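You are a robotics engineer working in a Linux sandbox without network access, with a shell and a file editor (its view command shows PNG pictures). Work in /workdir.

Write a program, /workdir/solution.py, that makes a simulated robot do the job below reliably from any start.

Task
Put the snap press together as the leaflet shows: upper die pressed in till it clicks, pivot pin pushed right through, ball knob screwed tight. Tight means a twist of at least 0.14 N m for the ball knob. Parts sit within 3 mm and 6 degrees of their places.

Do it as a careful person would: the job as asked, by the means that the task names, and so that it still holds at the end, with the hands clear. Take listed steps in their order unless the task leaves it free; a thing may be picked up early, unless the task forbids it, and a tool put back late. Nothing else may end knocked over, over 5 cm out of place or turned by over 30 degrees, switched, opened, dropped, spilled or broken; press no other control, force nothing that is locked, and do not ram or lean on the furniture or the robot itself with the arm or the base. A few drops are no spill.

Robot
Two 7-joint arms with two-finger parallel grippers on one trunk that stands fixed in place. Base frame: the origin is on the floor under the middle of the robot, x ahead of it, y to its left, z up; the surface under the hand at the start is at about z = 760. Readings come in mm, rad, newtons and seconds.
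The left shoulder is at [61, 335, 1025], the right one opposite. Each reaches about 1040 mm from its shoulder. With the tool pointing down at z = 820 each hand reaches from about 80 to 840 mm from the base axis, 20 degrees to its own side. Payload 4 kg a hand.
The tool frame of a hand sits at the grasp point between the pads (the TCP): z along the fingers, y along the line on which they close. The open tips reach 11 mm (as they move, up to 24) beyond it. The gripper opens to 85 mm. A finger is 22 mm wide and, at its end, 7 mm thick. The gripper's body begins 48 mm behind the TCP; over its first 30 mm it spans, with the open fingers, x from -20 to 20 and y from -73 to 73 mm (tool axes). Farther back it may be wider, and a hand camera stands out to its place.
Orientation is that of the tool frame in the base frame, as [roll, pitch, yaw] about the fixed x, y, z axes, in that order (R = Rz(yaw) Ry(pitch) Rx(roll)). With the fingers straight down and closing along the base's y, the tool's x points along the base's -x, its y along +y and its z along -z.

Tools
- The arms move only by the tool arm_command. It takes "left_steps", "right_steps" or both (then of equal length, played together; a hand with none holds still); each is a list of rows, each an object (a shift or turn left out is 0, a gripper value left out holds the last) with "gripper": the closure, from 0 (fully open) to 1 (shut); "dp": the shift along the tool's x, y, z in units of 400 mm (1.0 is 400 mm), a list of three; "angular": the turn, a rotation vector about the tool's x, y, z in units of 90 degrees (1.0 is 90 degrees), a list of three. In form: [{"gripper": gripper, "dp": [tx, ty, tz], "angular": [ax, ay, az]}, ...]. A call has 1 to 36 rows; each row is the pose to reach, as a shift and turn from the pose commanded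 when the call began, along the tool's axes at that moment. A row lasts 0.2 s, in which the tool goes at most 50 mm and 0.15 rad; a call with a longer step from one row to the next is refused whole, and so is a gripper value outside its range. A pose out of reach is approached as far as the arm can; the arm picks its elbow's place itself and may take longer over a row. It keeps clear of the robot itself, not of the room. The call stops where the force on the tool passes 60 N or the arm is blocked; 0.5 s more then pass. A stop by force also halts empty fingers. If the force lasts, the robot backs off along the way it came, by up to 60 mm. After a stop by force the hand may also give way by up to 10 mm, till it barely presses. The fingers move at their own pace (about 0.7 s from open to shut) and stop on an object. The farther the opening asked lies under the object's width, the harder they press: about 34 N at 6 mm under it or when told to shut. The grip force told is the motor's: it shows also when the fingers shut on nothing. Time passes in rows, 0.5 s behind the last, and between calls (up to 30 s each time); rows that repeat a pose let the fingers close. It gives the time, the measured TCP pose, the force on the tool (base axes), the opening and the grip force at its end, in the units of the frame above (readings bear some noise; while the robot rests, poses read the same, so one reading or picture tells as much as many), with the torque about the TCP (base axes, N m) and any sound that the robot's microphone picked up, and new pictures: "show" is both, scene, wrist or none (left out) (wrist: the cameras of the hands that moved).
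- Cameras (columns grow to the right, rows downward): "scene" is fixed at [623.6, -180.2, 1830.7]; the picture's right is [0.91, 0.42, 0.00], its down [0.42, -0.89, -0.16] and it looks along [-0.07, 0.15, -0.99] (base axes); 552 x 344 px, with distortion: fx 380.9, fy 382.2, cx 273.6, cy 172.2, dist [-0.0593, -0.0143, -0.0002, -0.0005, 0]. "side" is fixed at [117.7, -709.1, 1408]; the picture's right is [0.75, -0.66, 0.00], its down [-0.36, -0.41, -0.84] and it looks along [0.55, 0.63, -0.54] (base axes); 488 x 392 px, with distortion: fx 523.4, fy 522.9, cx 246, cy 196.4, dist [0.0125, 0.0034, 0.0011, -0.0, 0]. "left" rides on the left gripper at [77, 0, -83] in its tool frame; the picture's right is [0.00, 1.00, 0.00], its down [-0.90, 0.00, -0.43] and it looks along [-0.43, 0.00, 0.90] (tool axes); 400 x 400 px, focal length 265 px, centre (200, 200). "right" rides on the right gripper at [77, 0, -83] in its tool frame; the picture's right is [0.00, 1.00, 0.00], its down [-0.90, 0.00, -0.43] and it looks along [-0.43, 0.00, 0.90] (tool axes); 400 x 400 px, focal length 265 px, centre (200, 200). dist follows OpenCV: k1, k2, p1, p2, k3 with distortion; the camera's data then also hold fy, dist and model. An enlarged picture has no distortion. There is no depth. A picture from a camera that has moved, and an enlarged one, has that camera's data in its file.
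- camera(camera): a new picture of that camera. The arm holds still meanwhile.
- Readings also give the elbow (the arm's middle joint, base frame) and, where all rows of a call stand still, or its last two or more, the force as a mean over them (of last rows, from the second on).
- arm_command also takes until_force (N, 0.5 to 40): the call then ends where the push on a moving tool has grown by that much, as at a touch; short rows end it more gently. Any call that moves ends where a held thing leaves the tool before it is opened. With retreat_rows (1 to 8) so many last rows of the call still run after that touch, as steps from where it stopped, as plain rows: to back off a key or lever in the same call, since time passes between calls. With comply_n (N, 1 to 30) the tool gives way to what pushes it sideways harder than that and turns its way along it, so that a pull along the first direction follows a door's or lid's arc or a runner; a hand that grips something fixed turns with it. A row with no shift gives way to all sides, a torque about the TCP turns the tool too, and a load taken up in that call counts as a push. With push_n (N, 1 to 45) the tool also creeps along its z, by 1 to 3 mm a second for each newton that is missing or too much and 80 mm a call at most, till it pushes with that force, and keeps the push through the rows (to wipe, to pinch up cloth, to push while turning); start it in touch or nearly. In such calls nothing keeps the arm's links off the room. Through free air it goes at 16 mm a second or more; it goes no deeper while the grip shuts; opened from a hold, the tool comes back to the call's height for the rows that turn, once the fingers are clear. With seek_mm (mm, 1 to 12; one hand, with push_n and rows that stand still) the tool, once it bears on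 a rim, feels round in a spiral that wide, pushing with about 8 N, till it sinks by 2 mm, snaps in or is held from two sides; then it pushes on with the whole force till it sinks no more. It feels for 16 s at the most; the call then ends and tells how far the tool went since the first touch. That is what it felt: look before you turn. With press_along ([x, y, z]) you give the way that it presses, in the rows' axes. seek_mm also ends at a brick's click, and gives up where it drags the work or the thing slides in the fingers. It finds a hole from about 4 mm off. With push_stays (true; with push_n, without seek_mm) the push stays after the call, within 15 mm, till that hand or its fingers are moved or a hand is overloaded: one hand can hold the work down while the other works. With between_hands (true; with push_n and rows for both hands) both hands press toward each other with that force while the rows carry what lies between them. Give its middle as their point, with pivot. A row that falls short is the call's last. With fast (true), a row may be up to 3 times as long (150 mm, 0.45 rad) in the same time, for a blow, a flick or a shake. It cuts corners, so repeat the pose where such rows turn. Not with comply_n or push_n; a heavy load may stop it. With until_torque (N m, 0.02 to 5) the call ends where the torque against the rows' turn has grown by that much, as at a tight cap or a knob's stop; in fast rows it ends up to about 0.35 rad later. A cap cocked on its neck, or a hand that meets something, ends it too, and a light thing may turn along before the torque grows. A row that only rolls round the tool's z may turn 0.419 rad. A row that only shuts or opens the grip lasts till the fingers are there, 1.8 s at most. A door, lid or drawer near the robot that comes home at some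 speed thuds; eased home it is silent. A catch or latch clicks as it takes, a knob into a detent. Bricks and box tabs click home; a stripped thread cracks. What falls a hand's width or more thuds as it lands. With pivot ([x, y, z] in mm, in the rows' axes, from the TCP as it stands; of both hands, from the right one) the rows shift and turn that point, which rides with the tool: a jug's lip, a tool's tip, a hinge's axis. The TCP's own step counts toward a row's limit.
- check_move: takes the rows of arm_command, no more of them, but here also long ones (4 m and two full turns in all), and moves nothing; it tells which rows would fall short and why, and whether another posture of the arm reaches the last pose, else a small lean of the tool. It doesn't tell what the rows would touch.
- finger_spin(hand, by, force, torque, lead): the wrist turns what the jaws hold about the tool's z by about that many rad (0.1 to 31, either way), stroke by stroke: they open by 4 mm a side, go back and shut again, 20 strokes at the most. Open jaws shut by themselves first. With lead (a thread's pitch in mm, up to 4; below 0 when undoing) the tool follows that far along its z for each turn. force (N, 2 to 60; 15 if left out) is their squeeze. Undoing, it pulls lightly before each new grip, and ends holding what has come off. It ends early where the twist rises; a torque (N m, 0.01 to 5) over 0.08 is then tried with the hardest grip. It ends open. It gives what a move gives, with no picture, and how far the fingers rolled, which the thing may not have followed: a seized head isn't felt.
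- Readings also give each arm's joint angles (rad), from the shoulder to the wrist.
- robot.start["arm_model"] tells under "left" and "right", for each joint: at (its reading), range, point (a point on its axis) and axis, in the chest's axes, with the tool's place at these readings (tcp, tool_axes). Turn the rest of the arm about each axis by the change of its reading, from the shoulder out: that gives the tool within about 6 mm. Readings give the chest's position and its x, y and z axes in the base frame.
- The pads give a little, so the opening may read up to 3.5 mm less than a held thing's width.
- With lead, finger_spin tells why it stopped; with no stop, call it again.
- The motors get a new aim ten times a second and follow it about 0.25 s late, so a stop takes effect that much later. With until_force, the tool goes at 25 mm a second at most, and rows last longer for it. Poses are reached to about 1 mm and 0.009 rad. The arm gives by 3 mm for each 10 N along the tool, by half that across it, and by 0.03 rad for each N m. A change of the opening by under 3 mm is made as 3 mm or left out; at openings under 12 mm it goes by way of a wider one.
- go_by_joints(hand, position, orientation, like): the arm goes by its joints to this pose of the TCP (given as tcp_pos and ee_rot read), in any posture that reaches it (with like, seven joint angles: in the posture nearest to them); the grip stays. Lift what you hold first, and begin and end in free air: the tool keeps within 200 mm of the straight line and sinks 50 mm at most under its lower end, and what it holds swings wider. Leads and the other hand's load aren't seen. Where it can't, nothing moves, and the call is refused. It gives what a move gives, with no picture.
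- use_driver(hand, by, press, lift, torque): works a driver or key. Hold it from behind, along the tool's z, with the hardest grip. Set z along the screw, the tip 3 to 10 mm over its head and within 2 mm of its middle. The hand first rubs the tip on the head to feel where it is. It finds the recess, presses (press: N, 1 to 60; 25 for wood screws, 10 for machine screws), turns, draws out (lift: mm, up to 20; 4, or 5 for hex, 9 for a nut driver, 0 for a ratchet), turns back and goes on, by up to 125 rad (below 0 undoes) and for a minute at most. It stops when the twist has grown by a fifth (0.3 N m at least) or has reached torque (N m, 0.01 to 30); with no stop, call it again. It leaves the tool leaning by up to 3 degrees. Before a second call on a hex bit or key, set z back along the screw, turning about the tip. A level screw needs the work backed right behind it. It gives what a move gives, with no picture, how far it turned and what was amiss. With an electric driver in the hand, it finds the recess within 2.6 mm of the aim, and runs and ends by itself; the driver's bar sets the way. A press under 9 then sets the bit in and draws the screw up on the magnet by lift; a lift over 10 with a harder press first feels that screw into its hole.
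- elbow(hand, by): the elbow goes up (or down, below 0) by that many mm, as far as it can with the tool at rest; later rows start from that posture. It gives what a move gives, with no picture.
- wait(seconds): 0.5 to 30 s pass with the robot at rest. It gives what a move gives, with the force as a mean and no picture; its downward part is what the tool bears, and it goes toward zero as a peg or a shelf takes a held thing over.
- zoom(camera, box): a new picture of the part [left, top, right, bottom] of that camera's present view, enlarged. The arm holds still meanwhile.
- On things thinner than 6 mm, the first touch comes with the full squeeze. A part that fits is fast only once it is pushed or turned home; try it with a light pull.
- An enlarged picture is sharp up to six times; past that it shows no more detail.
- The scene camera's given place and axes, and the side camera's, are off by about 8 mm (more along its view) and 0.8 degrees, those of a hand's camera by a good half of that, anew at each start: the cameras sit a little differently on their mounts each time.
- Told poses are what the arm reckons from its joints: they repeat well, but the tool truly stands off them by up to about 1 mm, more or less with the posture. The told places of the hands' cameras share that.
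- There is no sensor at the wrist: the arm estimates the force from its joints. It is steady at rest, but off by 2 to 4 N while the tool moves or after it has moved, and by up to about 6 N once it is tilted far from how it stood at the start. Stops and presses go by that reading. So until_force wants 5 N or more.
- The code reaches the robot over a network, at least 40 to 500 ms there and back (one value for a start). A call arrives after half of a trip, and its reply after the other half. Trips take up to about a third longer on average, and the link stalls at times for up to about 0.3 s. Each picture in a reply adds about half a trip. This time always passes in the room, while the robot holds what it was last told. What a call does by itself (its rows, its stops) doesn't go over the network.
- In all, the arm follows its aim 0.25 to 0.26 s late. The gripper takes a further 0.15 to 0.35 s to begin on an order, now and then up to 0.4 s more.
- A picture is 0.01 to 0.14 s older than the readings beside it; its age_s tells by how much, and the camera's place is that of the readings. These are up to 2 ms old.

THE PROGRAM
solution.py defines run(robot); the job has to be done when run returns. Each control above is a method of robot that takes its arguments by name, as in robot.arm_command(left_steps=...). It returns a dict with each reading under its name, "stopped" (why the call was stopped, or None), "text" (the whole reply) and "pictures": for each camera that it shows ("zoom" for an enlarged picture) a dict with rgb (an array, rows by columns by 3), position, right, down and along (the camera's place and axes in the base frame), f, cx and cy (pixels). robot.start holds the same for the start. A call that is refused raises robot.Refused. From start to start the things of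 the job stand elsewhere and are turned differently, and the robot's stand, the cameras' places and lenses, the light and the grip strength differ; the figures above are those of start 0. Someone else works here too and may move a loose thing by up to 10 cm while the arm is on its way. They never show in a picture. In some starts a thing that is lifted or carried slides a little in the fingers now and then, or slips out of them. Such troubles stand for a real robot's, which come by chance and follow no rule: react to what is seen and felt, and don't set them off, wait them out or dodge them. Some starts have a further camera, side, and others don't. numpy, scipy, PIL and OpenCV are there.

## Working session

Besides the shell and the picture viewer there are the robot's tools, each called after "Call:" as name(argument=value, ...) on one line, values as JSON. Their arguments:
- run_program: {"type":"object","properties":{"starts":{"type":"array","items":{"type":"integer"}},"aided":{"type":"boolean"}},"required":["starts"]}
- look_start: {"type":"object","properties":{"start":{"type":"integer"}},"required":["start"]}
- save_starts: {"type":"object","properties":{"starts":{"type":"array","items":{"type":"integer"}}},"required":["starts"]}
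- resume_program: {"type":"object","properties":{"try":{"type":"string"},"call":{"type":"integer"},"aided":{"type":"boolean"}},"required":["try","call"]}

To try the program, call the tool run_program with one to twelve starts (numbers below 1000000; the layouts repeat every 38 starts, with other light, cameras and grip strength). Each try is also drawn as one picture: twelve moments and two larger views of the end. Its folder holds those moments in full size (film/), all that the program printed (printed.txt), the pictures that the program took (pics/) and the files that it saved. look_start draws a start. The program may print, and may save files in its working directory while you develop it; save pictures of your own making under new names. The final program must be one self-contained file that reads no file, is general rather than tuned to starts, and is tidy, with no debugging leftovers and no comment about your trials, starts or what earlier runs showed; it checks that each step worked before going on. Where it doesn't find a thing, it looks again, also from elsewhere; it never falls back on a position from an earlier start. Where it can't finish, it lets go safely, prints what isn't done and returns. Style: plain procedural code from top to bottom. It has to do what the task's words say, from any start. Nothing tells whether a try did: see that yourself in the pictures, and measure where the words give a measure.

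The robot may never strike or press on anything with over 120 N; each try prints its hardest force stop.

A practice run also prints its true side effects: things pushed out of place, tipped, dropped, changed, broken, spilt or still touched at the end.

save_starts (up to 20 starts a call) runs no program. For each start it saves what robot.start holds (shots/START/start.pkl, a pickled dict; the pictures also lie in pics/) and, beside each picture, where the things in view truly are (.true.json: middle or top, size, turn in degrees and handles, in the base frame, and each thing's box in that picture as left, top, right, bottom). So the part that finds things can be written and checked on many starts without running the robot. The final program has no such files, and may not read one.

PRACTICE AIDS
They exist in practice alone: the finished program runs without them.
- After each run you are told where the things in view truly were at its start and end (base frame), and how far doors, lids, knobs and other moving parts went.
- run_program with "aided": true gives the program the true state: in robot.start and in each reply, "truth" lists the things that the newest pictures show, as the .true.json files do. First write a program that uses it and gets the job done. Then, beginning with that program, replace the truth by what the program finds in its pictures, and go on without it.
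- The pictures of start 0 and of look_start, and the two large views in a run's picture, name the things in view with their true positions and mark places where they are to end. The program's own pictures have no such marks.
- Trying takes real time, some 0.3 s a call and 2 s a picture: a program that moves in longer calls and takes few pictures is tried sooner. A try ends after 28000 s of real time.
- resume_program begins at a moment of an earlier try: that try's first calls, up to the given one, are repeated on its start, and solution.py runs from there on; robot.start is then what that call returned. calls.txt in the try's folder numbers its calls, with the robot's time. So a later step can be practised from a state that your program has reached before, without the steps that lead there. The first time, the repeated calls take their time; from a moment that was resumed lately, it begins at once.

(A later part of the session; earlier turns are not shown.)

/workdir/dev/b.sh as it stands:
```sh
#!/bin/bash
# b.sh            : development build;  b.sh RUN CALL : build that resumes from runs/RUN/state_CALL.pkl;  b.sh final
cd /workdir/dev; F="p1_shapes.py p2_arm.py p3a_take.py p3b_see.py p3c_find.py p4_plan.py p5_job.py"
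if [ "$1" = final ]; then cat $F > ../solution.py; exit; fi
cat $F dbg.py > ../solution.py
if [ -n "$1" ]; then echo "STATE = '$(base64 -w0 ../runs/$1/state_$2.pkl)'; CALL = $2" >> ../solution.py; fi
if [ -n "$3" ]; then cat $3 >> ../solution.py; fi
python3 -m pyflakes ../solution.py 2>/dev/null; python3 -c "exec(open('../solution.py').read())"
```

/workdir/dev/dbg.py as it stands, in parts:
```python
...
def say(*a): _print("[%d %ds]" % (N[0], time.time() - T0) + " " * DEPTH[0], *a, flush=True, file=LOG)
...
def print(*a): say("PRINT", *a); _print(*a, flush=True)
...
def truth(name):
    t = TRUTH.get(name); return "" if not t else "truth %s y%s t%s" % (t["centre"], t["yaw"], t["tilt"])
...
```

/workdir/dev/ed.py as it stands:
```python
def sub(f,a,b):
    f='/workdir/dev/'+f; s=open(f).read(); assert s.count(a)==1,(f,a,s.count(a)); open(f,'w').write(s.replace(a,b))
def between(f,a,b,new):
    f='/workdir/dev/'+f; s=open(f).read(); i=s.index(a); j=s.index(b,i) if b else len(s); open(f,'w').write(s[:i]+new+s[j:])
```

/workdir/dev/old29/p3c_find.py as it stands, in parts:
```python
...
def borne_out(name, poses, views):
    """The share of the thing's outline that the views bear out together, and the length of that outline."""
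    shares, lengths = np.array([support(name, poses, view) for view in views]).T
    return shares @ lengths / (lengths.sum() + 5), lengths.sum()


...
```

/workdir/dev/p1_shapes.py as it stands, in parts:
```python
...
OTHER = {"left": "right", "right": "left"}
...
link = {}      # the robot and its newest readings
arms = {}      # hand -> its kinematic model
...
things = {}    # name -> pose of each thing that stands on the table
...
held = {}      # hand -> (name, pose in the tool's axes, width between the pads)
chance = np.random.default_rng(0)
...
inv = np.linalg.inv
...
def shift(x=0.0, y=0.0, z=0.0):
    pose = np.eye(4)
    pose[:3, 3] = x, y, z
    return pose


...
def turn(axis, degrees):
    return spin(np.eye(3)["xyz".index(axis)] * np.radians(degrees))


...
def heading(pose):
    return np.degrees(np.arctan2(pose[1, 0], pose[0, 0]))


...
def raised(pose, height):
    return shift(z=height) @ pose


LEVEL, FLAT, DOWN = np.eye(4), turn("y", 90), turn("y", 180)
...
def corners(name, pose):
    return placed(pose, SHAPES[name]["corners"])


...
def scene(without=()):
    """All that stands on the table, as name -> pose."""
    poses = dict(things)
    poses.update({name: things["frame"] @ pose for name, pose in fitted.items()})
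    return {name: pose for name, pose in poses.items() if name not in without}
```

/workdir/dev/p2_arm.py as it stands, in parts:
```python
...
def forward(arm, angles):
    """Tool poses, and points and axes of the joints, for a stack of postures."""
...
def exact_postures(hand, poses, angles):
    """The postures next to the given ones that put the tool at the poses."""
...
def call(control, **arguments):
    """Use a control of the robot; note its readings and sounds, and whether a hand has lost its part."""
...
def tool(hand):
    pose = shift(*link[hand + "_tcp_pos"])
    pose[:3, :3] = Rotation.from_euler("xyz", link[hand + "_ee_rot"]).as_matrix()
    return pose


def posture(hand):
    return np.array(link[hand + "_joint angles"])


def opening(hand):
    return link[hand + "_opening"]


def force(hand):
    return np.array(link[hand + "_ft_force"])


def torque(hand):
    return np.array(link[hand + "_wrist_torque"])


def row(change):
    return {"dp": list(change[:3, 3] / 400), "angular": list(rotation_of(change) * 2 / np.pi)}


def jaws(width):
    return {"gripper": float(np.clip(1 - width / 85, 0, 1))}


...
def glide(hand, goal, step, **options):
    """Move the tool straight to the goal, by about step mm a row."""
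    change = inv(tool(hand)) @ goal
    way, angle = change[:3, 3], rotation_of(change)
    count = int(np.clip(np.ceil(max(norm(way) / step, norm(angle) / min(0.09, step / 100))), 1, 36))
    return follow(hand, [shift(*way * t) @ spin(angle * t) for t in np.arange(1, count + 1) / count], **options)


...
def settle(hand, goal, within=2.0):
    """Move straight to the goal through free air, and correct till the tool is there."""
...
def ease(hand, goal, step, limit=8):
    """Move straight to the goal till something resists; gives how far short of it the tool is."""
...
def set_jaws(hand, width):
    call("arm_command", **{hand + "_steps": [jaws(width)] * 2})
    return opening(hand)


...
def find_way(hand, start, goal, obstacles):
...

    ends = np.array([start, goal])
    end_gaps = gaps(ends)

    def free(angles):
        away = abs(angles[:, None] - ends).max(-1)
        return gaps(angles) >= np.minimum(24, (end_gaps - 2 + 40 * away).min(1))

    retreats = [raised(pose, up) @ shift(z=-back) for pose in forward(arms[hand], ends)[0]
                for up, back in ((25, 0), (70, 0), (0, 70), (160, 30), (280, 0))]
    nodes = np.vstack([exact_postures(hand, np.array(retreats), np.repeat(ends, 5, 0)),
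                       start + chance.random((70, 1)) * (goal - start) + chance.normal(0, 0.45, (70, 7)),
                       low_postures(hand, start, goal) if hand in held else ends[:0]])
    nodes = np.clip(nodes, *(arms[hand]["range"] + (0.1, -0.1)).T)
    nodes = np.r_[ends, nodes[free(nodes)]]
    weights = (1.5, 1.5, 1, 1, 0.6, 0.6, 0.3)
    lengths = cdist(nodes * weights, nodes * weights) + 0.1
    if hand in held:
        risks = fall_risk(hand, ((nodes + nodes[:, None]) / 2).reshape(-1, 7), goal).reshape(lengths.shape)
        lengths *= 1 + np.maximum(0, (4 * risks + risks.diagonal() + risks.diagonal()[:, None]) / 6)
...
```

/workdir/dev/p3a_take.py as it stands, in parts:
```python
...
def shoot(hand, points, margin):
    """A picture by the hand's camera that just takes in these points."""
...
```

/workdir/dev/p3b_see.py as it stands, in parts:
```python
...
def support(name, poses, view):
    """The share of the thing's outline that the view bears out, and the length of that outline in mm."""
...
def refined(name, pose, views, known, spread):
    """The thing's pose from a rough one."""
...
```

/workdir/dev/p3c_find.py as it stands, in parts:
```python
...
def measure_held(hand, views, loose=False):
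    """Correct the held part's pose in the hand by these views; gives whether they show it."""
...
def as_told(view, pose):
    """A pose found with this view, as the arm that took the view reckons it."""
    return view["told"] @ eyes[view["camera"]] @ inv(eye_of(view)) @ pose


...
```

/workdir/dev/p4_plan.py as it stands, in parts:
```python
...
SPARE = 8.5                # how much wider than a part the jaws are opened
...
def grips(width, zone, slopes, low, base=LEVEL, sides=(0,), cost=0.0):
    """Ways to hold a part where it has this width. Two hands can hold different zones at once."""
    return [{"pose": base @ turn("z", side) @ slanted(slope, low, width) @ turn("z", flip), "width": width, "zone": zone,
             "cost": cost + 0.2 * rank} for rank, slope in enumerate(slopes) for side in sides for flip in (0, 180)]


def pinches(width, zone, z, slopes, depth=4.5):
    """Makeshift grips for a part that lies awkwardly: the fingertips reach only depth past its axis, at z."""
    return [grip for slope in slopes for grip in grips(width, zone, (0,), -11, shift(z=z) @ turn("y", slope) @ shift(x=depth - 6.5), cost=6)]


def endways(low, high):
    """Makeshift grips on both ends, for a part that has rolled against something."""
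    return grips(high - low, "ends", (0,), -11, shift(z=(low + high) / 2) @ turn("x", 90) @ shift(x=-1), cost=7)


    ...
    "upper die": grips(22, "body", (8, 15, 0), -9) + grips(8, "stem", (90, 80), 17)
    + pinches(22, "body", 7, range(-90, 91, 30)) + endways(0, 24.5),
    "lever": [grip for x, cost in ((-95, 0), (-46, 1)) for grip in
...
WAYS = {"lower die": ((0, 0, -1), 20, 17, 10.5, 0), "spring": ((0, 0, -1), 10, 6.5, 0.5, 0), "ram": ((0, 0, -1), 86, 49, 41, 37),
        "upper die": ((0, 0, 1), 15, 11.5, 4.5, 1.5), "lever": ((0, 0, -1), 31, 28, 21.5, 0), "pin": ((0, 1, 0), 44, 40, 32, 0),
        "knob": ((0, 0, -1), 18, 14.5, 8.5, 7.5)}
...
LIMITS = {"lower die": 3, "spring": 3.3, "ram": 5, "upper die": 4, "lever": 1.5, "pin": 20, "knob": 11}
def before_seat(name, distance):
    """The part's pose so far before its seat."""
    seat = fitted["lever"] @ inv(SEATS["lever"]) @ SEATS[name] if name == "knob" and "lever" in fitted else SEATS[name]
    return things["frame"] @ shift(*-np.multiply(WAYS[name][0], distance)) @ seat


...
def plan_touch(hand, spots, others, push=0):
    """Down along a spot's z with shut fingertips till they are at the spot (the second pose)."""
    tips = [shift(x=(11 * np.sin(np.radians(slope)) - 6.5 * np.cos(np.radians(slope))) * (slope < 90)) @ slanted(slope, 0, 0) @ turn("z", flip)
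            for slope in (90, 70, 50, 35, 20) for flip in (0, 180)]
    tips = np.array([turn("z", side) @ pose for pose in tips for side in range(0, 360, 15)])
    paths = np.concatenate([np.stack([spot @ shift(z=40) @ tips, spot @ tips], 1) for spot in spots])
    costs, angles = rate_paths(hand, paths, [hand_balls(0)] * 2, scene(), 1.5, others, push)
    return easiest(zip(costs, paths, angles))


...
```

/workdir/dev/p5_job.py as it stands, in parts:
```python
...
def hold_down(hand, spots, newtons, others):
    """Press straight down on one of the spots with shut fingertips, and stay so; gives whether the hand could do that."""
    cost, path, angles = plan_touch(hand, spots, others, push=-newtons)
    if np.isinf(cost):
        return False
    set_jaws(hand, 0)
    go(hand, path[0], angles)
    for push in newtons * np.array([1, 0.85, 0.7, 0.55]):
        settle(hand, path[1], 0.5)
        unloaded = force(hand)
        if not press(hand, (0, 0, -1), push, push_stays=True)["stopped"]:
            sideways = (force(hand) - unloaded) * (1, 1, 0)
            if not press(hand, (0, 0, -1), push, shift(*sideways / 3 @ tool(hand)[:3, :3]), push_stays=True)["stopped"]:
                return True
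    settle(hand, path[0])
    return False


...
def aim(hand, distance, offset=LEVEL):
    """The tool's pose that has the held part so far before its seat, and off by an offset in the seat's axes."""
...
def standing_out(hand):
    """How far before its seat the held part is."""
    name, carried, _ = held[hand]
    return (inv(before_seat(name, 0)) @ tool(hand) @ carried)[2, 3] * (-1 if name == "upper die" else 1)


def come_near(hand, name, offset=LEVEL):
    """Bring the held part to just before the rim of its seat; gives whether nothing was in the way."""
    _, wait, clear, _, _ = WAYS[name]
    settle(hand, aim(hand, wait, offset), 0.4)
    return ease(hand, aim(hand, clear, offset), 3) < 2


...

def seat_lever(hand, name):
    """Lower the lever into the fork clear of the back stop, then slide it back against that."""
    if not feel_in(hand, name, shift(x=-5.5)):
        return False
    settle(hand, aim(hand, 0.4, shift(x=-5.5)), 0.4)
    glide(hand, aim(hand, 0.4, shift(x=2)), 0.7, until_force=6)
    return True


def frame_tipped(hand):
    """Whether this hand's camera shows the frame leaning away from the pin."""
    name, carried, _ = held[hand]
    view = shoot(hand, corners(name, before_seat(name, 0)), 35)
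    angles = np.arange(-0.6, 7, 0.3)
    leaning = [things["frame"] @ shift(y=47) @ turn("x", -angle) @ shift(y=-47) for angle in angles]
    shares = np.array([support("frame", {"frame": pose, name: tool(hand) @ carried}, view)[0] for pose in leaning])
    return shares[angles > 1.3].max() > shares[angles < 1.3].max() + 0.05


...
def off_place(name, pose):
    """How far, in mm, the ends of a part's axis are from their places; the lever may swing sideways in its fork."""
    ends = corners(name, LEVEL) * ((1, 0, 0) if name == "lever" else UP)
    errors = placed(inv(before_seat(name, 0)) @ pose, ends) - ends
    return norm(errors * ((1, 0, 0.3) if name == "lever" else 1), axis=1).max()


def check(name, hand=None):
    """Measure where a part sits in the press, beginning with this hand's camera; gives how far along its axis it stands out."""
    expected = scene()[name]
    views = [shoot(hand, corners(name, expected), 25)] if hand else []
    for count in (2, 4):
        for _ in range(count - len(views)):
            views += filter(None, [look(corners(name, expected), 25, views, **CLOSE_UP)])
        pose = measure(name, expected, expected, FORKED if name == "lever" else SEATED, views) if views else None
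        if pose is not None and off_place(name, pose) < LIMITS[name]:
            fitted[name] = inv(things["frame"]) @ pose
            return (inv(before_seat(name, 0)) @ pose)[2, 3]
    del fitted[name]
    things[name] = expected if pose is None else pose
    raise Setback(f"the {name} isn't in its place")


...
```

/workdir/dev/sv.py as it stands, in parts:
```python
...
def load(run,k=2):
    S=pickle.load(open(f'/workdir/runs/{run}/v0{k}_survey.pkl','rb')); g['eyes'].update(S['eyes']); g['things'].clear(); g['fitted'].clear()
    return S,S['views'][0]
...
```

```bash
cd /workdir/runs/047_start23; python3 - <<'E'
import pickle,glob,numpy as np
np.set_printoptions(precision=1,suppress=True,linewidth=200)
for f in sorted(glob.glob('v3[3-9]*.pkl')+glob.glob('v4*.pkl')):
    d=pickle.load(open(f,'rb')); F=d['things']['frame']; print(f,F[:2,3],'%.1f'%np.degrees(np.arctan2(F[1,0],F[0,0])))
E
sed -n '818,842p;928,942p' calls.txt | tr '\n' ';'; ls film; ls pics | tail -5
```

```text
v33_r_knob.pkl [589.5 -36.9] 52.8
v34_m_knob.pkl [589.5 -37.1] 52.8
v35_m_knob.pkl [589.4 -36.8] 52.8
v36_m_pin.pkl [588.7 -36.8] 52.7
v37_survey.pkl [588.7 -36.8] 52.7
v38_m_knob.pkl [600.8 -42.9] 60.6
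v39_m_pin.pkl [601.2 -43. ] 60.6
v40_survey.pkl [601.2 -43. ] 60.6
v41_m_knob.pkl [613.4 -47.1] 66.8
v42_m_pin.pkl [612.9 -47. ] 66.9
v43_m_knob.pkl [613.9 -47.4] 67.0
v44_m_pin.pkl [613.3 -47.9] 67.3
818 1575.9 s arm_command;819 1577.0 s arm_command;820 1578.0 s arm_command;821 1579.2 s arm_command;822 1580.2 s arm_command;823 1582.3 s arm_command;824 1586.7 s arm_command;825 1588.8 s arm_command;826 1595.7 s arm_command;827 1597.8 s arm_command;828 1604.7 s arm_command;829 1607.0 s arm_command;830 1613.9 s arm_command;831 1616.8 s arm_command;832 1623.4 s arm_command;833 1625.0 s arm_command;834 1628.3 s arm_command;835 1631.5 s arm_command;836 1633.7 s go_by_joints;837 1636.0 s go_by_joints;838 1638.3 s go_by_joints;839 1640.5 s go_by_joints;840 1642.5 s arm_command;841 1645.8 s go_by_joints;842 1647.8 s go_by_joints;928 1809.3 s arm_command;929 1811.4 s arm_command;930 1815.9 s arm_command;931 1818.0 s arm_command;932 1824.9 s arm_command;933 1826.9 s arm_command;934 1833.9 s arm_command;935 1836.0 s arm_command;936 1843.0 s arm_command;937 1845.7 s arm_command;938 1852.1 s arm_command;939 1853.7 s arm_command;940 1857.0 s arm_command;941 1860.3 s arm_command;942 1863.1 s go_by_joints;00_0s.png
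01_67s.png
02_124s.png
03_253s.png
04_394s.png
05_601s.png
06_780s.png
07_961s.png
08_1188s.png
09_1628s.png
10_1886s.png
11_2240s.png
941_zoom.png
948_zoom.json
948_zoom.png
977_zoom.json
977_zoom.png
```

View /workdir/runs/047_start23/film.png

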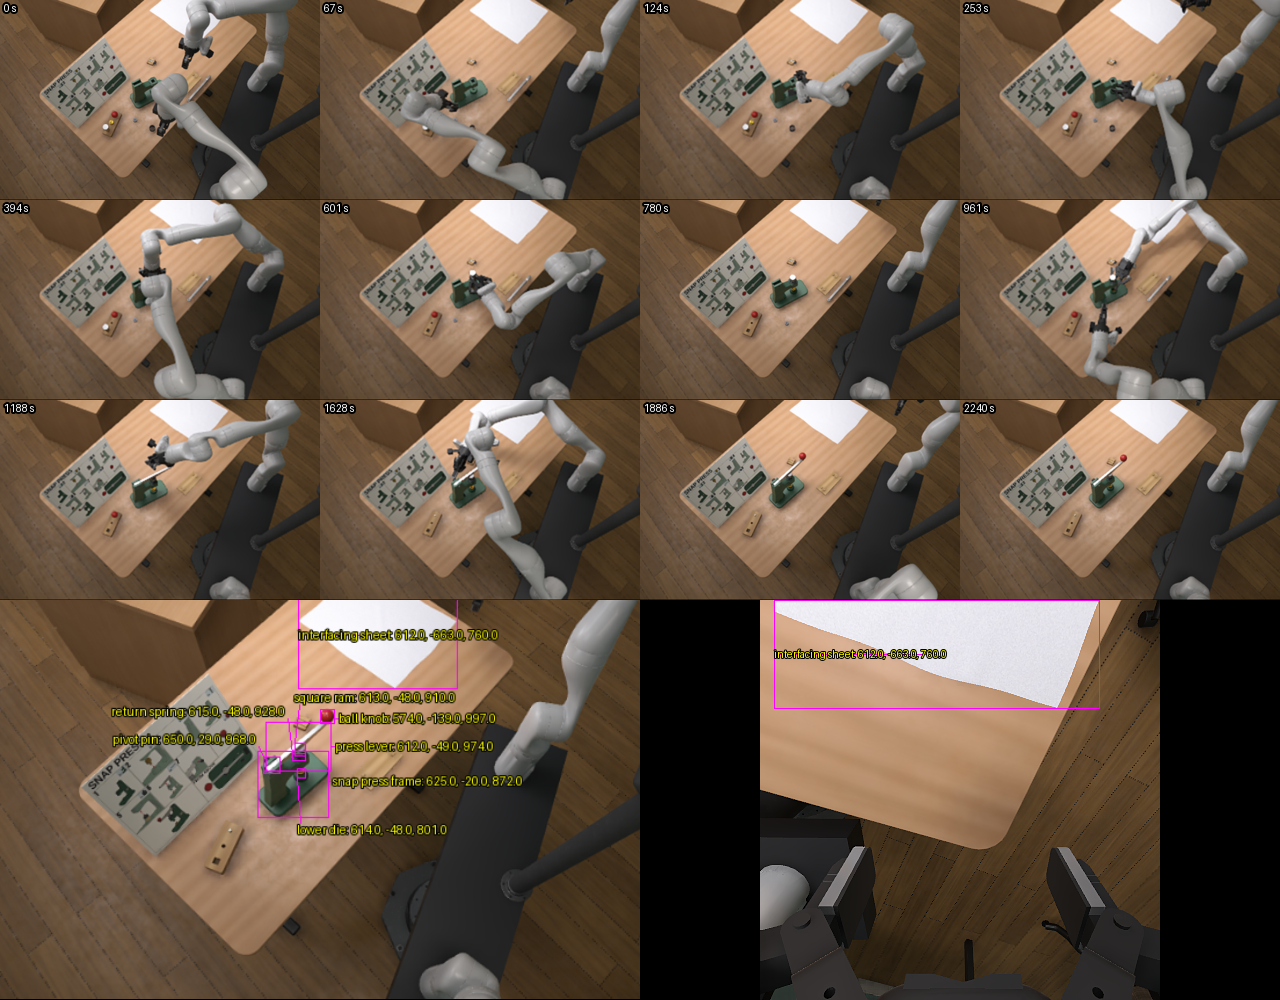

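```bash
cd /workdir/dev; python3 - <<'E'
from ed import *
between('p5_job.py','def seat_lever(','def frame_tipped(','''def sank(hand, distance, offset):
    """Ease the held part on to so far before its seat; gives whether the hand's camera shows that it went along."""
    name = held[hand][0]
    ease(hand, aim(hand, distance, offset), 1.5)
    return measure_held(hand, [shoot(hand, corners(name, before_seat(name, distance)), 22)]) and standing_out(hand) < distance + 3


def seat_lever(hand, name):
    """Lower the lever into the fork, clear of the back stop and with its heel off the cheeks, then slide it back against the stop."""
    _, _, clear, inside, _ = WAYS[name]
    ahead = shift(x=-5.5)
    for aside in (0, 0, 0.8, -0.8) if come_near(hand, name, ahead) else ():
        settle(hand, aim(hand, clear, ahead @ shift(y=aside)), 0.25)
        if sank(hand, inside, ahead @ shift(y=aside)) and sank(hand, -0.7, ahead):
            settle(hand, aim(hand, 0.4, ahead), 0.4)
            glide(hand, aim(hand, 0.4, shift(x=2)), 0.7, until_force=6)
            return True
    return False


''')
sub('p4_plan.py','"lever": ((0, 0, -1), 31, 28, 21.5, 0)','"lever": ((0, 0, -1), 31, 28, 18, 0)')
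sub('p5_job.py','''    for count in (2, 4):
''','''    for count, enough in ((2, 0.72), (4, 0.6)):
''')
sub('p5_job.py','''        if pose is not None and off_place(name, pose) < LIMITS[name]:
''','''        if pose is not None and off_place(name, pose) < LIMITS[name] and borne_out(name, {**scene(), name: pose}, views)[0] > enough:
''')
sub('p4_plan.py','for slope in (90, 70, 50, 35, 20) for flip','for slope in (90, 70, 50, 35, 20, 3) for flip')
sub('p4_plan.py','''    + pinches(22, "body", 7, range(-90, 91, 30)) + endways(0, 24.5),''','''    + grips(22, "body", (0, 15), 2, cost=6) + pinches(22, "body", 7, range(-90, 91, 30)) + endways(0, 24.5),''')
sub('p2_arm.py','''    retreats = [raised(pose, up) @ shift(z=-back) for pose in forward(arms[hand], ends)[0]
                for up, back in ((25, 0), (70, 0), (0, 70), (160, 30), (280, 0))]
    nodes = np.vstack([exact_postures(hand, np.array(retreats), np.repeat(ends, 5, 0)),
''','''    moves = [(25, 0), (70, 0), (0, 70), (160, 30), (280, 0), *chance.uniform((0, 40), (140, 200), (6, 2))]
    retreats = [raised(pose, up) @ shift(z=-back) for pose in forward(arms[hand], ends)[0] for up, back in moves]
    nodes = np.vstack([exact_postures(hand, np.array(retreats), np.repeat(ends, len(moves), 0)),
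''')
sub('p5_job.py','np.array([1, 0.85, 0.7, 0.55])','np.array([1, 0.88, 0.76, 0.6])')
E
grep -n "^def measure" -A32 p3c_find.py | grep -n "nudge\|views" | head; cat > x16.py <<'E'

def _stroke(r, m, hand, start, grip, degrees, squeeze):
    pass
_stroke0 = stroke
def stroke(hand, start, grip, degrees, squeeze):
    def report(tag):
        axis = start @ inv(grip["pose"]); now = tool(hand) @ inv(grip["pose"])
        guess = shift(*now[:3, 3]); view = shoot(hand, corners("knob", guess), 25)
        p = refined("knob", guess, [view], {}, np.array([5, 5, 2, .1, .1, .1])); p = as_told(view, p)
        R = things["frame"][:3, :3].T
        say(tag, "tool-axis", R @ (now - axis)[:3, 3], "ang %.0f" % heading(now @ inv(axis)), "knob-axis", R @ (p - axis)[:3, 3], "sup %.2f" % support("knob", {"knob": p}, view)[0], "jaw dir %.0f" % heading(inv(things["frame"]) @ tool(hand) @ turn("z", 90)),
            "F", R @ force(hand), R @ force(OTHER[hand]), "q", posture(hand), truth("knob"), truth("frame"))
    def arc(first, last):
        return [row(inv(tool(hand)) @ start @ inv(grip["pose"]) @ turn("z", -angle) @ shift(z=-angle / 150) @ grip["pose"])
                for angle in np.linspace(first, last, 2 + int(abs(last - first) / 7.6))[1:]]
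    back = arc(heading(start @ inv(tool(hand))), 0)
    call("arm_command", **{hand + "_steps": back}); report("back")
    back = [row(LEVEL)]
    reply = call("arm_command", **{hand + "_steps": back + [{**back[-1], **jaws(grip["width"] - squeeze)}] * 2 + arc(0, degrees)})
    loaded, width = torque(hand), opening(hand); say("width", width, "F", things["frame"][:3, :3].T @ force(hand))
    set_jaws(hand, grip["width"] + SPARE); report("end ")
    link["n"] = link.get("n", 0) + 1
    if link["n"] > 7 or reply["stopped"] or abs(width - grip["width"]) > 3.5: raise SystemExit
    return 0
steps_left = lambda done: ["tightening"]
E
./b.sh 047_start23 770 x16.py
```

```text
1:198:def measure(name, expected, axes, spread, views):
9:206-        poses[base] = snap(base, poses, views, origin, 1.3 * play)
10:207-    for view in views:
14:211-    poses = fit(views, poses, free, (1.5, 1))
15:212-    share, length = borne_out("frame", poses, views)
23:220-                poses[name] = snap(name, poses, views, axes, spread * wider * part)
24:221-            poses = fit(views, poses, {**free, name: (axes, spread * wider.max(), expected)}, (1.5, 1, 0.7, 0.5))
25:222-            if (share := borne_out(name, poses, views)[0]) > most:
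34:231:def measure_held(hand, views, loose=False):
35:232-    """Correct the held part's pose in the hand by these views; gives whether they show it."""
```

Call:
resume_program(try="047_start23", call=770, aided=true)

```text
start 23: the program ran to its end; ended at 1660 s after 87 calls; force stops 0; side effects: press pin is still touched; picture: runs/049_start23/film.png
truly, at the start (base frame, mm): snap press frame middle [607.0, -13.0, 872.0], turned 53.0 degrees; lower die middle [720.0, 228.0, 786.0], turned -88.0 degrees; return spring middle [506.0, 165.0, 776.0], turned -174.0 degrees; square ram middle [718.0, 273.0, 812.0], turned -88.0 degrees; press lever middle [356.0, -159.0, 777.0], turned -108.0 degrees; pivot pin middle [676.0, -211.0, 778.0], turned -91.0 degrees; upper die middle [614.0, 159.0, 772.0], turned -126.0 degrees; ball knob middle [721.0, 183.0, 804.0], turned -88.0 degrees; lever rest middle [423.0, -172.0, 768.0], turned -108.0 degrees; pin cradle middle [684.0, -212.0, 769.0], turned -91.0 degrees
truly, at the end (base frame, mm): snap press frame middle [607.0, -13.0, 872.0], turned 53.0 degrees; lower die middle [589.0, -37.0, 801.0], turned -76.0 degrees; return spring middle [590.0, -38.0, 928.0], turned 167.0 degrees; square ram middle [589.0, -37.0, 910.0], turned -126.0 degrees; press lever middle [588.0, -38.0, 974.0], turned 53.0 degrees; pivot pin middle [643.0, 29.0, 968.0], turned 53.0 degrees; upper die middle [589.0, -37.0, 860.0], turned 5.0 degrees; ball knob middle [529.0, -116.0, 1002.0], turned -113.0 degrees; lever rest middle [423.0, -172.0, 768.0], turned -108.0 degrees; snap press leaflet middle [910.0, 100.0, 893.0], turned -108.0 degrees; pin cradle middle [684.0, -211.0, 769.0], turned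 -91.0 degrees; die rack middle [719.0, 229.0, 779.0], turned -88.0 degrees
```

```bash
cd /workdir/runs/049_start23; cut -c1-330 log.txt | sed 's/truth //g; s/\.0,/,/g; s/\.0\]/]/g; s/ t0.0//g' | sed -n '3,50p'
```

```text
[786 1309s]  check pin 0.77 d[ 0.76 -0.19  0.77] tilt[ 0.4 -0.6] yaw 0.0 [643, 29, 968] y51.0 t91
[797 1328s]  ease r went 1.1 short 0.91 F [ 1.62 -4.93  2.09]
[804 1360s]  last_look left knob [0.69 0.3  0.1 ]
[810 1375s]  ease l went 31.2 short 0.74 F [ 1.99 -1.13 -0.31]
[817 1394s]  centre_knob left 75 guard 1.1 [ 2.2 -4.2  2.4]
[819 1397s]  back tool-axis [-0.12  0.32  0.28] ang -0 knob-axis [0.37 0.42 5.22] sup 0.99 jaw dir -143 F [ 2.1  -0.78 -1.01] [-1.85 -4.18  2.3 ] q [ 0.72  0.74 -0.32  0.94  0.44  1.34 -1.02] [529, -116, 1005] y-111.0 t0 [607, -13, 872] y53.0 t0
[820 1410s]  width 35.2 F [4.4  0.83 0.49]
[822 1416s]  end  tool-axis [-1.01 -0.79 -1.2 ] ang -90 knob-axis [-0.84 -0.75  4.62] sup 0.99 jaw dir 127 F [ 3.64 -0.49 -1.91] [-2.02 -2.8   3.1 ] q [ 0.36  0.84 -0.8   0.93  0.41  1.33  0.62] [529, -117, 1004] y159.0 t0 [607, -13, 872] y53.0 t0
[824 1425s]  back tool-axis [1.04 0.07 0.58] ang 0 knob-axis [-0.35 -0.56  4.88] sup 1.00 jaw dir -142 F [0.26 2.96 0.3 ] [-2.57 -3.72  4.4 ] q [ 0.73  0.74 -0.29  0.94  0.41  1.34 -1.  ] [529, -117, 1004] y159.0 t0 [607, -13, 872] y53.0 t0
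[825 1437s]  width 35.2 F [ 1.69 -0.23  2.9 ]
[827 1442s]  end  tool-axis [-0.1  -0.13 -0.91] ang -90 knob-axis [-0.2   1.04  4.33] sup 1.00 jaw dir 127 F [ 1.7  -0.09 -0.  ] [-0.95 -3.37  4.1 ] q [ 0.36  0.84 -0.8   0.93  0.41  1.33  0.63] [528, -116, 1004] y69.0 t0 [607, -13, 872] y53.0 t0
[829 1451s]  back tool-axis [-0.15 -0.31 -0.33] ang -0 knob-axis [0.4  0.96 4.65] sup 1.00 jaw dir -143 F [ 2.14 -0.01  0.9 ] [-0.67 -3.91  3.7 ] q [ 0.73  0.74 -0.29  0.94  0.41  1.34 -1.  ] [528, -116, 1004] y69.0 t0 [607, -13, 872] y53.0 t0
[830 1463s]  width 35.2 F [ 0.52 -0.36 -0.4 ]
[832 1468s]  end  tool-axis [-0.42  0.48 -0.22] ang -90 knob-axis [-0.78  1.11  4.2 ] sup 1.00 jaw dir 127 F [ 0.36 -0.48 -0.4 ] [-0.59 -3.85  3.5 ] q [ 0.36  0.84 -0.8   0.92  0.41  1.35  0.62] [528, -116, 1004] y-21.0 t0 [607, -13, 872] y53.0 t0
[834 1476s]  back tool-axis [ 0.07 -0.16 -0.22] ang 0 knob-axis [0.25 1.51 4.41] sup 0.99 jaw dir -143 F [0.36 0.02 2.1 ] [-0.81 -3.89  3.9 ] q [ 0.73  0.74 -0.29  0.94  0.41  1.34 -1.  ] [528, -116, 1004] y-21.0 t0 [607, -13, 872] y53.0 t0
[835 1486s]  width 35.2 F [-0.56 -0.42 -1.2 ]
[837 1490s]  end  tool-axis [ 0.33 -0.15 -0.81] ang -90 knob-axis [-0.26  0.93  3.91] sup 1.00 jaw dir 127 F [ 3.62 -0.63 -2.11] [-0.73 -3.83  3.8 ] q [ 0.35  0.84 -0.8   0.93  0.41  1.34  0.62] [528, -116, 1003] y-111.0 t0 [607, -13, 872] y53.0 t0
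[839 1498s]  back tool-axis [-0.26  0.21  0.48] ang 0 knob-axis [0.39 1.19 4.22] sup 0.99 jaw dir -143 F [ 0.72 -0.45 -0.2 ] [-1.15 -3.77  3.5 ] q [ 0.73  0.74 -0.29  0.94  0.41  1.34 -1.  ] [528, -116, 1003] y-111.0 t0 [607, -13, 872] y53.0 t0
[840 1508s]  width 35.2 F [0.07 1.56 1.6 ]
[842 1512s]  end  tool-axis [ 0.47 -0.02 -1.32] ang -90 knob-axis [-0.25  0.62  3.53] sup 1.00 jaw dir 127 F [ 1.29  0.61 -1.6 ] [-0.55 -3.57  3.  ] q [ 0.36  0.84 -0.8   0.92  0.41  1.35  0.63] [528, -116, 1003] y159.0 t0 [607, -13, 872] y53.0 t0
[844 1519s]  back tool-axis [ 0.15 -0.73  0.6 ] ang 0 knob-axis [0.39 0.77 3.66] sup 0.99 jaw dir -142 F [-0.38 -0.16 -0.7 ] [-0.55 -3.57  3.1 ] q [ 0.74  0.74 -0.28  0.95  0.41  1.33 -1.01] [528, -116, 1003] y159.0 t0 [607, -13, 872] y53.0 t0
[845 1530s]  width 35.2 F [1.88 1.17 2.  ]
[847 1534s]  end  tool-axis [-0.74  0.71 -1.01] ang -90 knob-axis [-0.55  1.18  3.19] sup 1.00 jaw dir 127 F [ 1.69  1.41 -0.1 ] [-0.91 -3.09  4.7 ] q [ 0.36  0.84 -0.8   0.93  0.41  1.34  0.63] [528, -116, 1003] y69.0 t0 [607, -13, 872] y53.0 t0
[849 1542s]  back tool-axis [-0.35 -0.11 -0.12] ang 0 knob-axis [-0.12  1.69  3.43] sup 0.99 jaw dir -143 F [2.17 2.27 1.  ] [-0.27 -3.61  3.29] q [ 0.74  0.74 -0.28  0.94  0.41  1.34 -1.  ] [528, -116, 1003] y69.0 t0 [607, -13, 872] y53.0 t0
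[850 1552s]  width 35.2 F [-0.01 -1.64  1.8 ]
[852 1556s]  end  tool-axis [ 0.69  0.16 -0.31] ang -90 knob-axis [-0.31  0.73  3.22] sup 1.00 jaw dir 127 F [ 2.81 -1.38 -0.61] [-0.37 -3.31  3.6 ] q [ 0.36  0.84 -0.79  0.92  0.4   1.35  0.64] [528, -116, 1002] y-22.0 t0 [607, -13, 872] y53.0 t0
[854 1565s]  back tool-axis [-0.54  0.33  0.18] ang 0 knob-axis [0.6  1.11 3.12] sup 1.00 jaw dir -142 F [ 2.76 -0.16 -1.01] [-0.73 -3.33  4.1 ] q [ 0.74  0.74 -0.28  0.94  0.41  1.34 -1.  ] [528, -116, 1002] y-22.0 t0 [607, -13, 872] y53.0 t0
[855 1576s]  width 35.2 F [-0.44  0.41  1.6 ]
[857 1580s]  end  tool-axis [ 0.89 -0.39 -0.91] ang -90 knob-axis [-0.32 -0.27  3.04] sup 1.00 jaw dir 127 F [ 1.7  -0.59 -1.7 ] [-0.88 -2.81  3.3 ] q [ 0.36  0.84 -0.79  0.92  0.41  1.34  0.64] [529, -116, 1002] y-113.0 t0 [607, -13, 872] y53.0 t0
```

```bash
cd /workdir/dev; python3 - <<'E'
s=open('x16.py').read()
s=s.replace('''    call("arm_command", **{hand + "_steps": back}); report("back")
    back = [row(LEVEL)]
''','')
open('x17.py','w').write(s)
E
./b.sh 047_start23 770 x17.py
```

```text
(no output)
```

Call:
resume_program(try="047_start23", call=770, aided=true)

```text
start 23: the program ran to its end; ended at 1650 s after 73 calls; force stops 0; side effects: press pin is still touched; picture: runs/050_start23/film.png
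truly, at the start (base frame, mm): snap press frame middle [607.0, -13.0, 872.0], turned 53.0 degrees; lower die middle [720.0, 228.0, 786.0], turned -88.0 degrees; return spring middle [506.0, 165.0, 776.0], turned -174.0 degrees; square ram middle [718.0, 273.0, 812.0], turned -88.0 degrees; press lever middle [356.0, -159.0, 777.0], turned -108.0 degrees; pivot pin middle [676.0, -211.0, 778.0], turned -91.0 degrees; upper die middle [614.0, 159.0, 772.0], turned -126.0 degrees; ball knob middle [721.0, 183.0, 804.0], turned -88.0 degrees; lever rest middle [423.0, -172.0, 768.0], turned -108.0 degrees; pin cradle middle [684.0, -212.0, 769.0], turned -91.0 degrees
truly, at the end (base frame, mm): snap press frame middle [615.0, -23.0, 872.0], turned 62.0 degrees; lower die middle [601.0, -50.0, 801.0], turned -67.0 degrees; return spring middle [602.0, -50.0, 928.0], turned 176.0 degrees; square ram middle [600.0, -50.0, 910.0], turned -118.0 degrees; press lever middle [603.0, -53.0, 974.0], turned 64.0 degrees; pivot pin middle [643.0, 24.0, 968.0], turned 62.0 degrees; upper die middle [600.0, -50.0, 860.0], turned 14.0 degrees; ball knob middle [560.0, -142.0, 1004.0], turned -50.0 degrees; lever rest middle [423.0, -172.0, 768.0], turned -108.0 degrees; snap press leaflet middle [910.0, 100.0, 893.0], turned -108.0 degrees; pin cradle middle [684.0, -211.0, 769.0], turned -91.0 degrees; die rack middle [719.0, 229.0, 779.0], turned -88.0 degrees
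```

```bash
cd /workdir/runs/050_start23; cut -c1-330 log.txt | sed 's/truth //g; s/\.0,/,/g; s/\.0\]/]/g; s/ t0.0//g' | sed -n '4,50p'
```

```text
[797 40s]  ease r went 1.8 short 0.71 F [ 0.45 -3.56  2.99]
[804 68s]  last_look left knob [0.56 0.04 0.35]
[810 83s]  ease l went 31.3 short 0.39 F [ 0.84 -0.11  0.5 ]
[822 112s]  centre_knob left 75 guard 1.1 [ 2.8 -3.3  3.5]
[823 122s]  width 35.2 F [-3.47 -0.89  0.6 ]
[825 127s]  end  tool-axis [-0.92  0.16 -3.1 ] ang -90 knob-axis [0.27 1.55 4.49] sup 0.92 jaw dir 127 F [ 0.4 -0.2 -1. ] [-1.12 -4.13  3.6 ] q [ 0.35  0.85 -0.83  0.93  0.44  1.34  0.61] [528, -116, 1004] y159.0 t0 [607, -13, 872] y53.0 t0
[826 142s]  width 35.2 F [-3.47  2.25  2.81]
[828 147s]  end  tool-axis [-2.18  0.06 -0.98] ang -90 knob-axis [0.18 2.11 4.28] sup 0.94 jaw dir 127 F [1.71 1.55 1.  ] [-0.48 -4.65  3.69] q [ 0.35  0.85 -0.83  0.93  0.43  1.34  0.61] [527, -115, 1004] y70.0 t0 [607, -13, 872] y53.0 t0
[829 163s]  width 35.2 F [-5.22 -0.08  1.91]
[831 168s]  end  tool-axis [-0.92 -0.9   0.5 ] ang -90 knob-axis [-0.03  0.79  4.28] sup 1.00 jaw dir 128 F [ 1.62 -0.65 -0.8 ] [-0.68 -4.55  3.89] q [ 0.36  0.84 -0.8   0.92  0.41  1.35  0.62] [528, -116, 1004] y35.0 t0 [607, -13, 872] y53.0 t0
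[832 185s]  width 35.2 F [-5.86 -0.56  0.21]
[834 190s]  end  tool-axis [-1.51  0.21 -0.42] ang -90 knob-axis [0.13 2.65 3.99] sup 0.97 jaw dir 127 F [ 3.62 -0.63 -1.21] [-0.68 -4.55  4.09] q [ 0.37  0.84 -0.78  0.92  0.4   1.35  0.63] [527, -115, 1004] y16.0 t0 [607, -13, 872] y53.0 t0
[835 206s]  width 35.2 F [-12.88  -0.75  -0.38]
[837 212s]  end  tool-axis [-3.26  1.01 -0.79] ang -90 knob-axis [0.15 4.37 3.98] sup 0.96 jaw dir 127 F [-0.92 -0.44 -2.2 ] [-1.48 -4.16  4.8 ] q [ 0.37  0.83 -0.75  0.93  0.37  1.33  0.64] [526, -114, 1004] y16.0 t0 [607, -13, 872] y53.0 t0
[838 228s]  width 35.2 F [-14.8    1.78   6.73]
[840 234s]  end  tool-axis [-7.59  0.89  0.51] ang -90 knob-axis [-0.46  7.58  4.49] sup 0.99 jaw dir 127 F [ 0.54 -0.22  0.4 ] [-2.53 -2.94  3.6 ] q [ 0.39  0.82 -0.73  0.92  0.36  1.33  0.64] [523, -112, 1004] y51.0 t0 [607, -13, 872] y52.0 t0
[841 249s]  width 31.7 F [ 1.99 -1.13 -0.5 ]
[843 253s]  end  tool-axis [18.6  -1.88 -3.67] ang -90 knob-axis [10.99  3.51 -3.45] sup 0.14 jaw dir 127 F [ 2.06 -0.07  0.1 ] [ 0.43 -5.84  4.69] q [ 0.36  0.83 -0.72  0.91  0.35  1.35  0.69] [560, -142, 1004] y-50.0 t0 [615, -23, 872] y62.0 t0
```

```bash
cd /workdir/dev; wc -l p*.py; cat b.sh; grep -n "^def " p5_job.py
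```

```text
   214 p1_shapes.py
   437 p2_arm.py
   135 p3a_take.py
   448 p3b_see.py
   252 p3c_find.py
   302 p4_plan.py
   585 p5_job.py
  2373 total
#!/bin/bash
# b.sh            : development build;  b.sh RUN CALL : build that resumes from runs/RUN/state_CALL.pkl;  b.sh final
cd /workdir/dev; F="p1_shapes.py p2_arm.py p3a_take.py p3b_see.py p3c_find.py p4_plan.py p5_job.py"
if [ "$1" = final ]; then cat $F > ../solution.py; exit; fi
cat $F dbg.py > ../solution.py
if [ -n "$1" ]; then echo "STATE = '$(base64 -w0 ../runs/$1/state_$2.pkl)'; CALL = $2" >> ../solution.py; fi
if [ -n "$3" ]; then cat $3 >> ../solution.py; fi
python3 -m pyflakes ../solution.py 2>/dev/null; python3 -c "exec(open('../solution.py').read())"
10:def go(hand, pose, angles):
15:def close_on(hand, name, width):
23:def reach_in(hand, name, goal):
32:def let_go(hand, at_seat=False):
38:def press(hand, way, newtons, move=LEVEL, **options):
42:def hold_down(hand, spots, newtons, others):
60:def put_down(hand, onward=None):
73:def steady_rest(hand):
86:def fetch(name, onward, relay):
109:def see_held(hand, loose=False):
118:def hand_over(hand, give, give_angles, grip, take, take_angles):
130:def bring(name, plan_end=plan_seat):
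153:def line_up(hand, name):
168:def aim(hand, distance, offset=LEVEL):
178:def standing_out(hand):
184:def come_near(hand, name, offset=LEVEL):
191:def feel_in(hand, name, offset=LEVEL):
201:def seat_ram(hand, name):
215:def sank(hand, distance, offset):
222:def seat_lever(hand, name):
235:def frame_tipped(hand):
245:def push_pin(hand, name):
257:def hold_ram(hand):
261:def press_die(hand):
272:def snap_in(hand, name):
284:def perch_die(low, pose, angles):
299:def slip_under_ram(low):
325:def snap_from_below():
350:def off_place(name, pose):
357:def check(name, hand=None):
373:def set_in(hand, name):
383:def fit_part(name):
398:def put_in(name):
415:def poke_pin(hand, path, angles, depth):
424:def push_pin_home():
437:def stroke(hand, start, grip, degrees, squeeze):
453:def centre_knob():
477:def leave_knob(hand, guard):
485:def screw_knob(squeeze):
499:def tighten():
506:def straighten():
516:def back_off(hand):
524:def frame_stands():
538:def recover(step):
553:def steps_left(done):
560:def run(robot):
```

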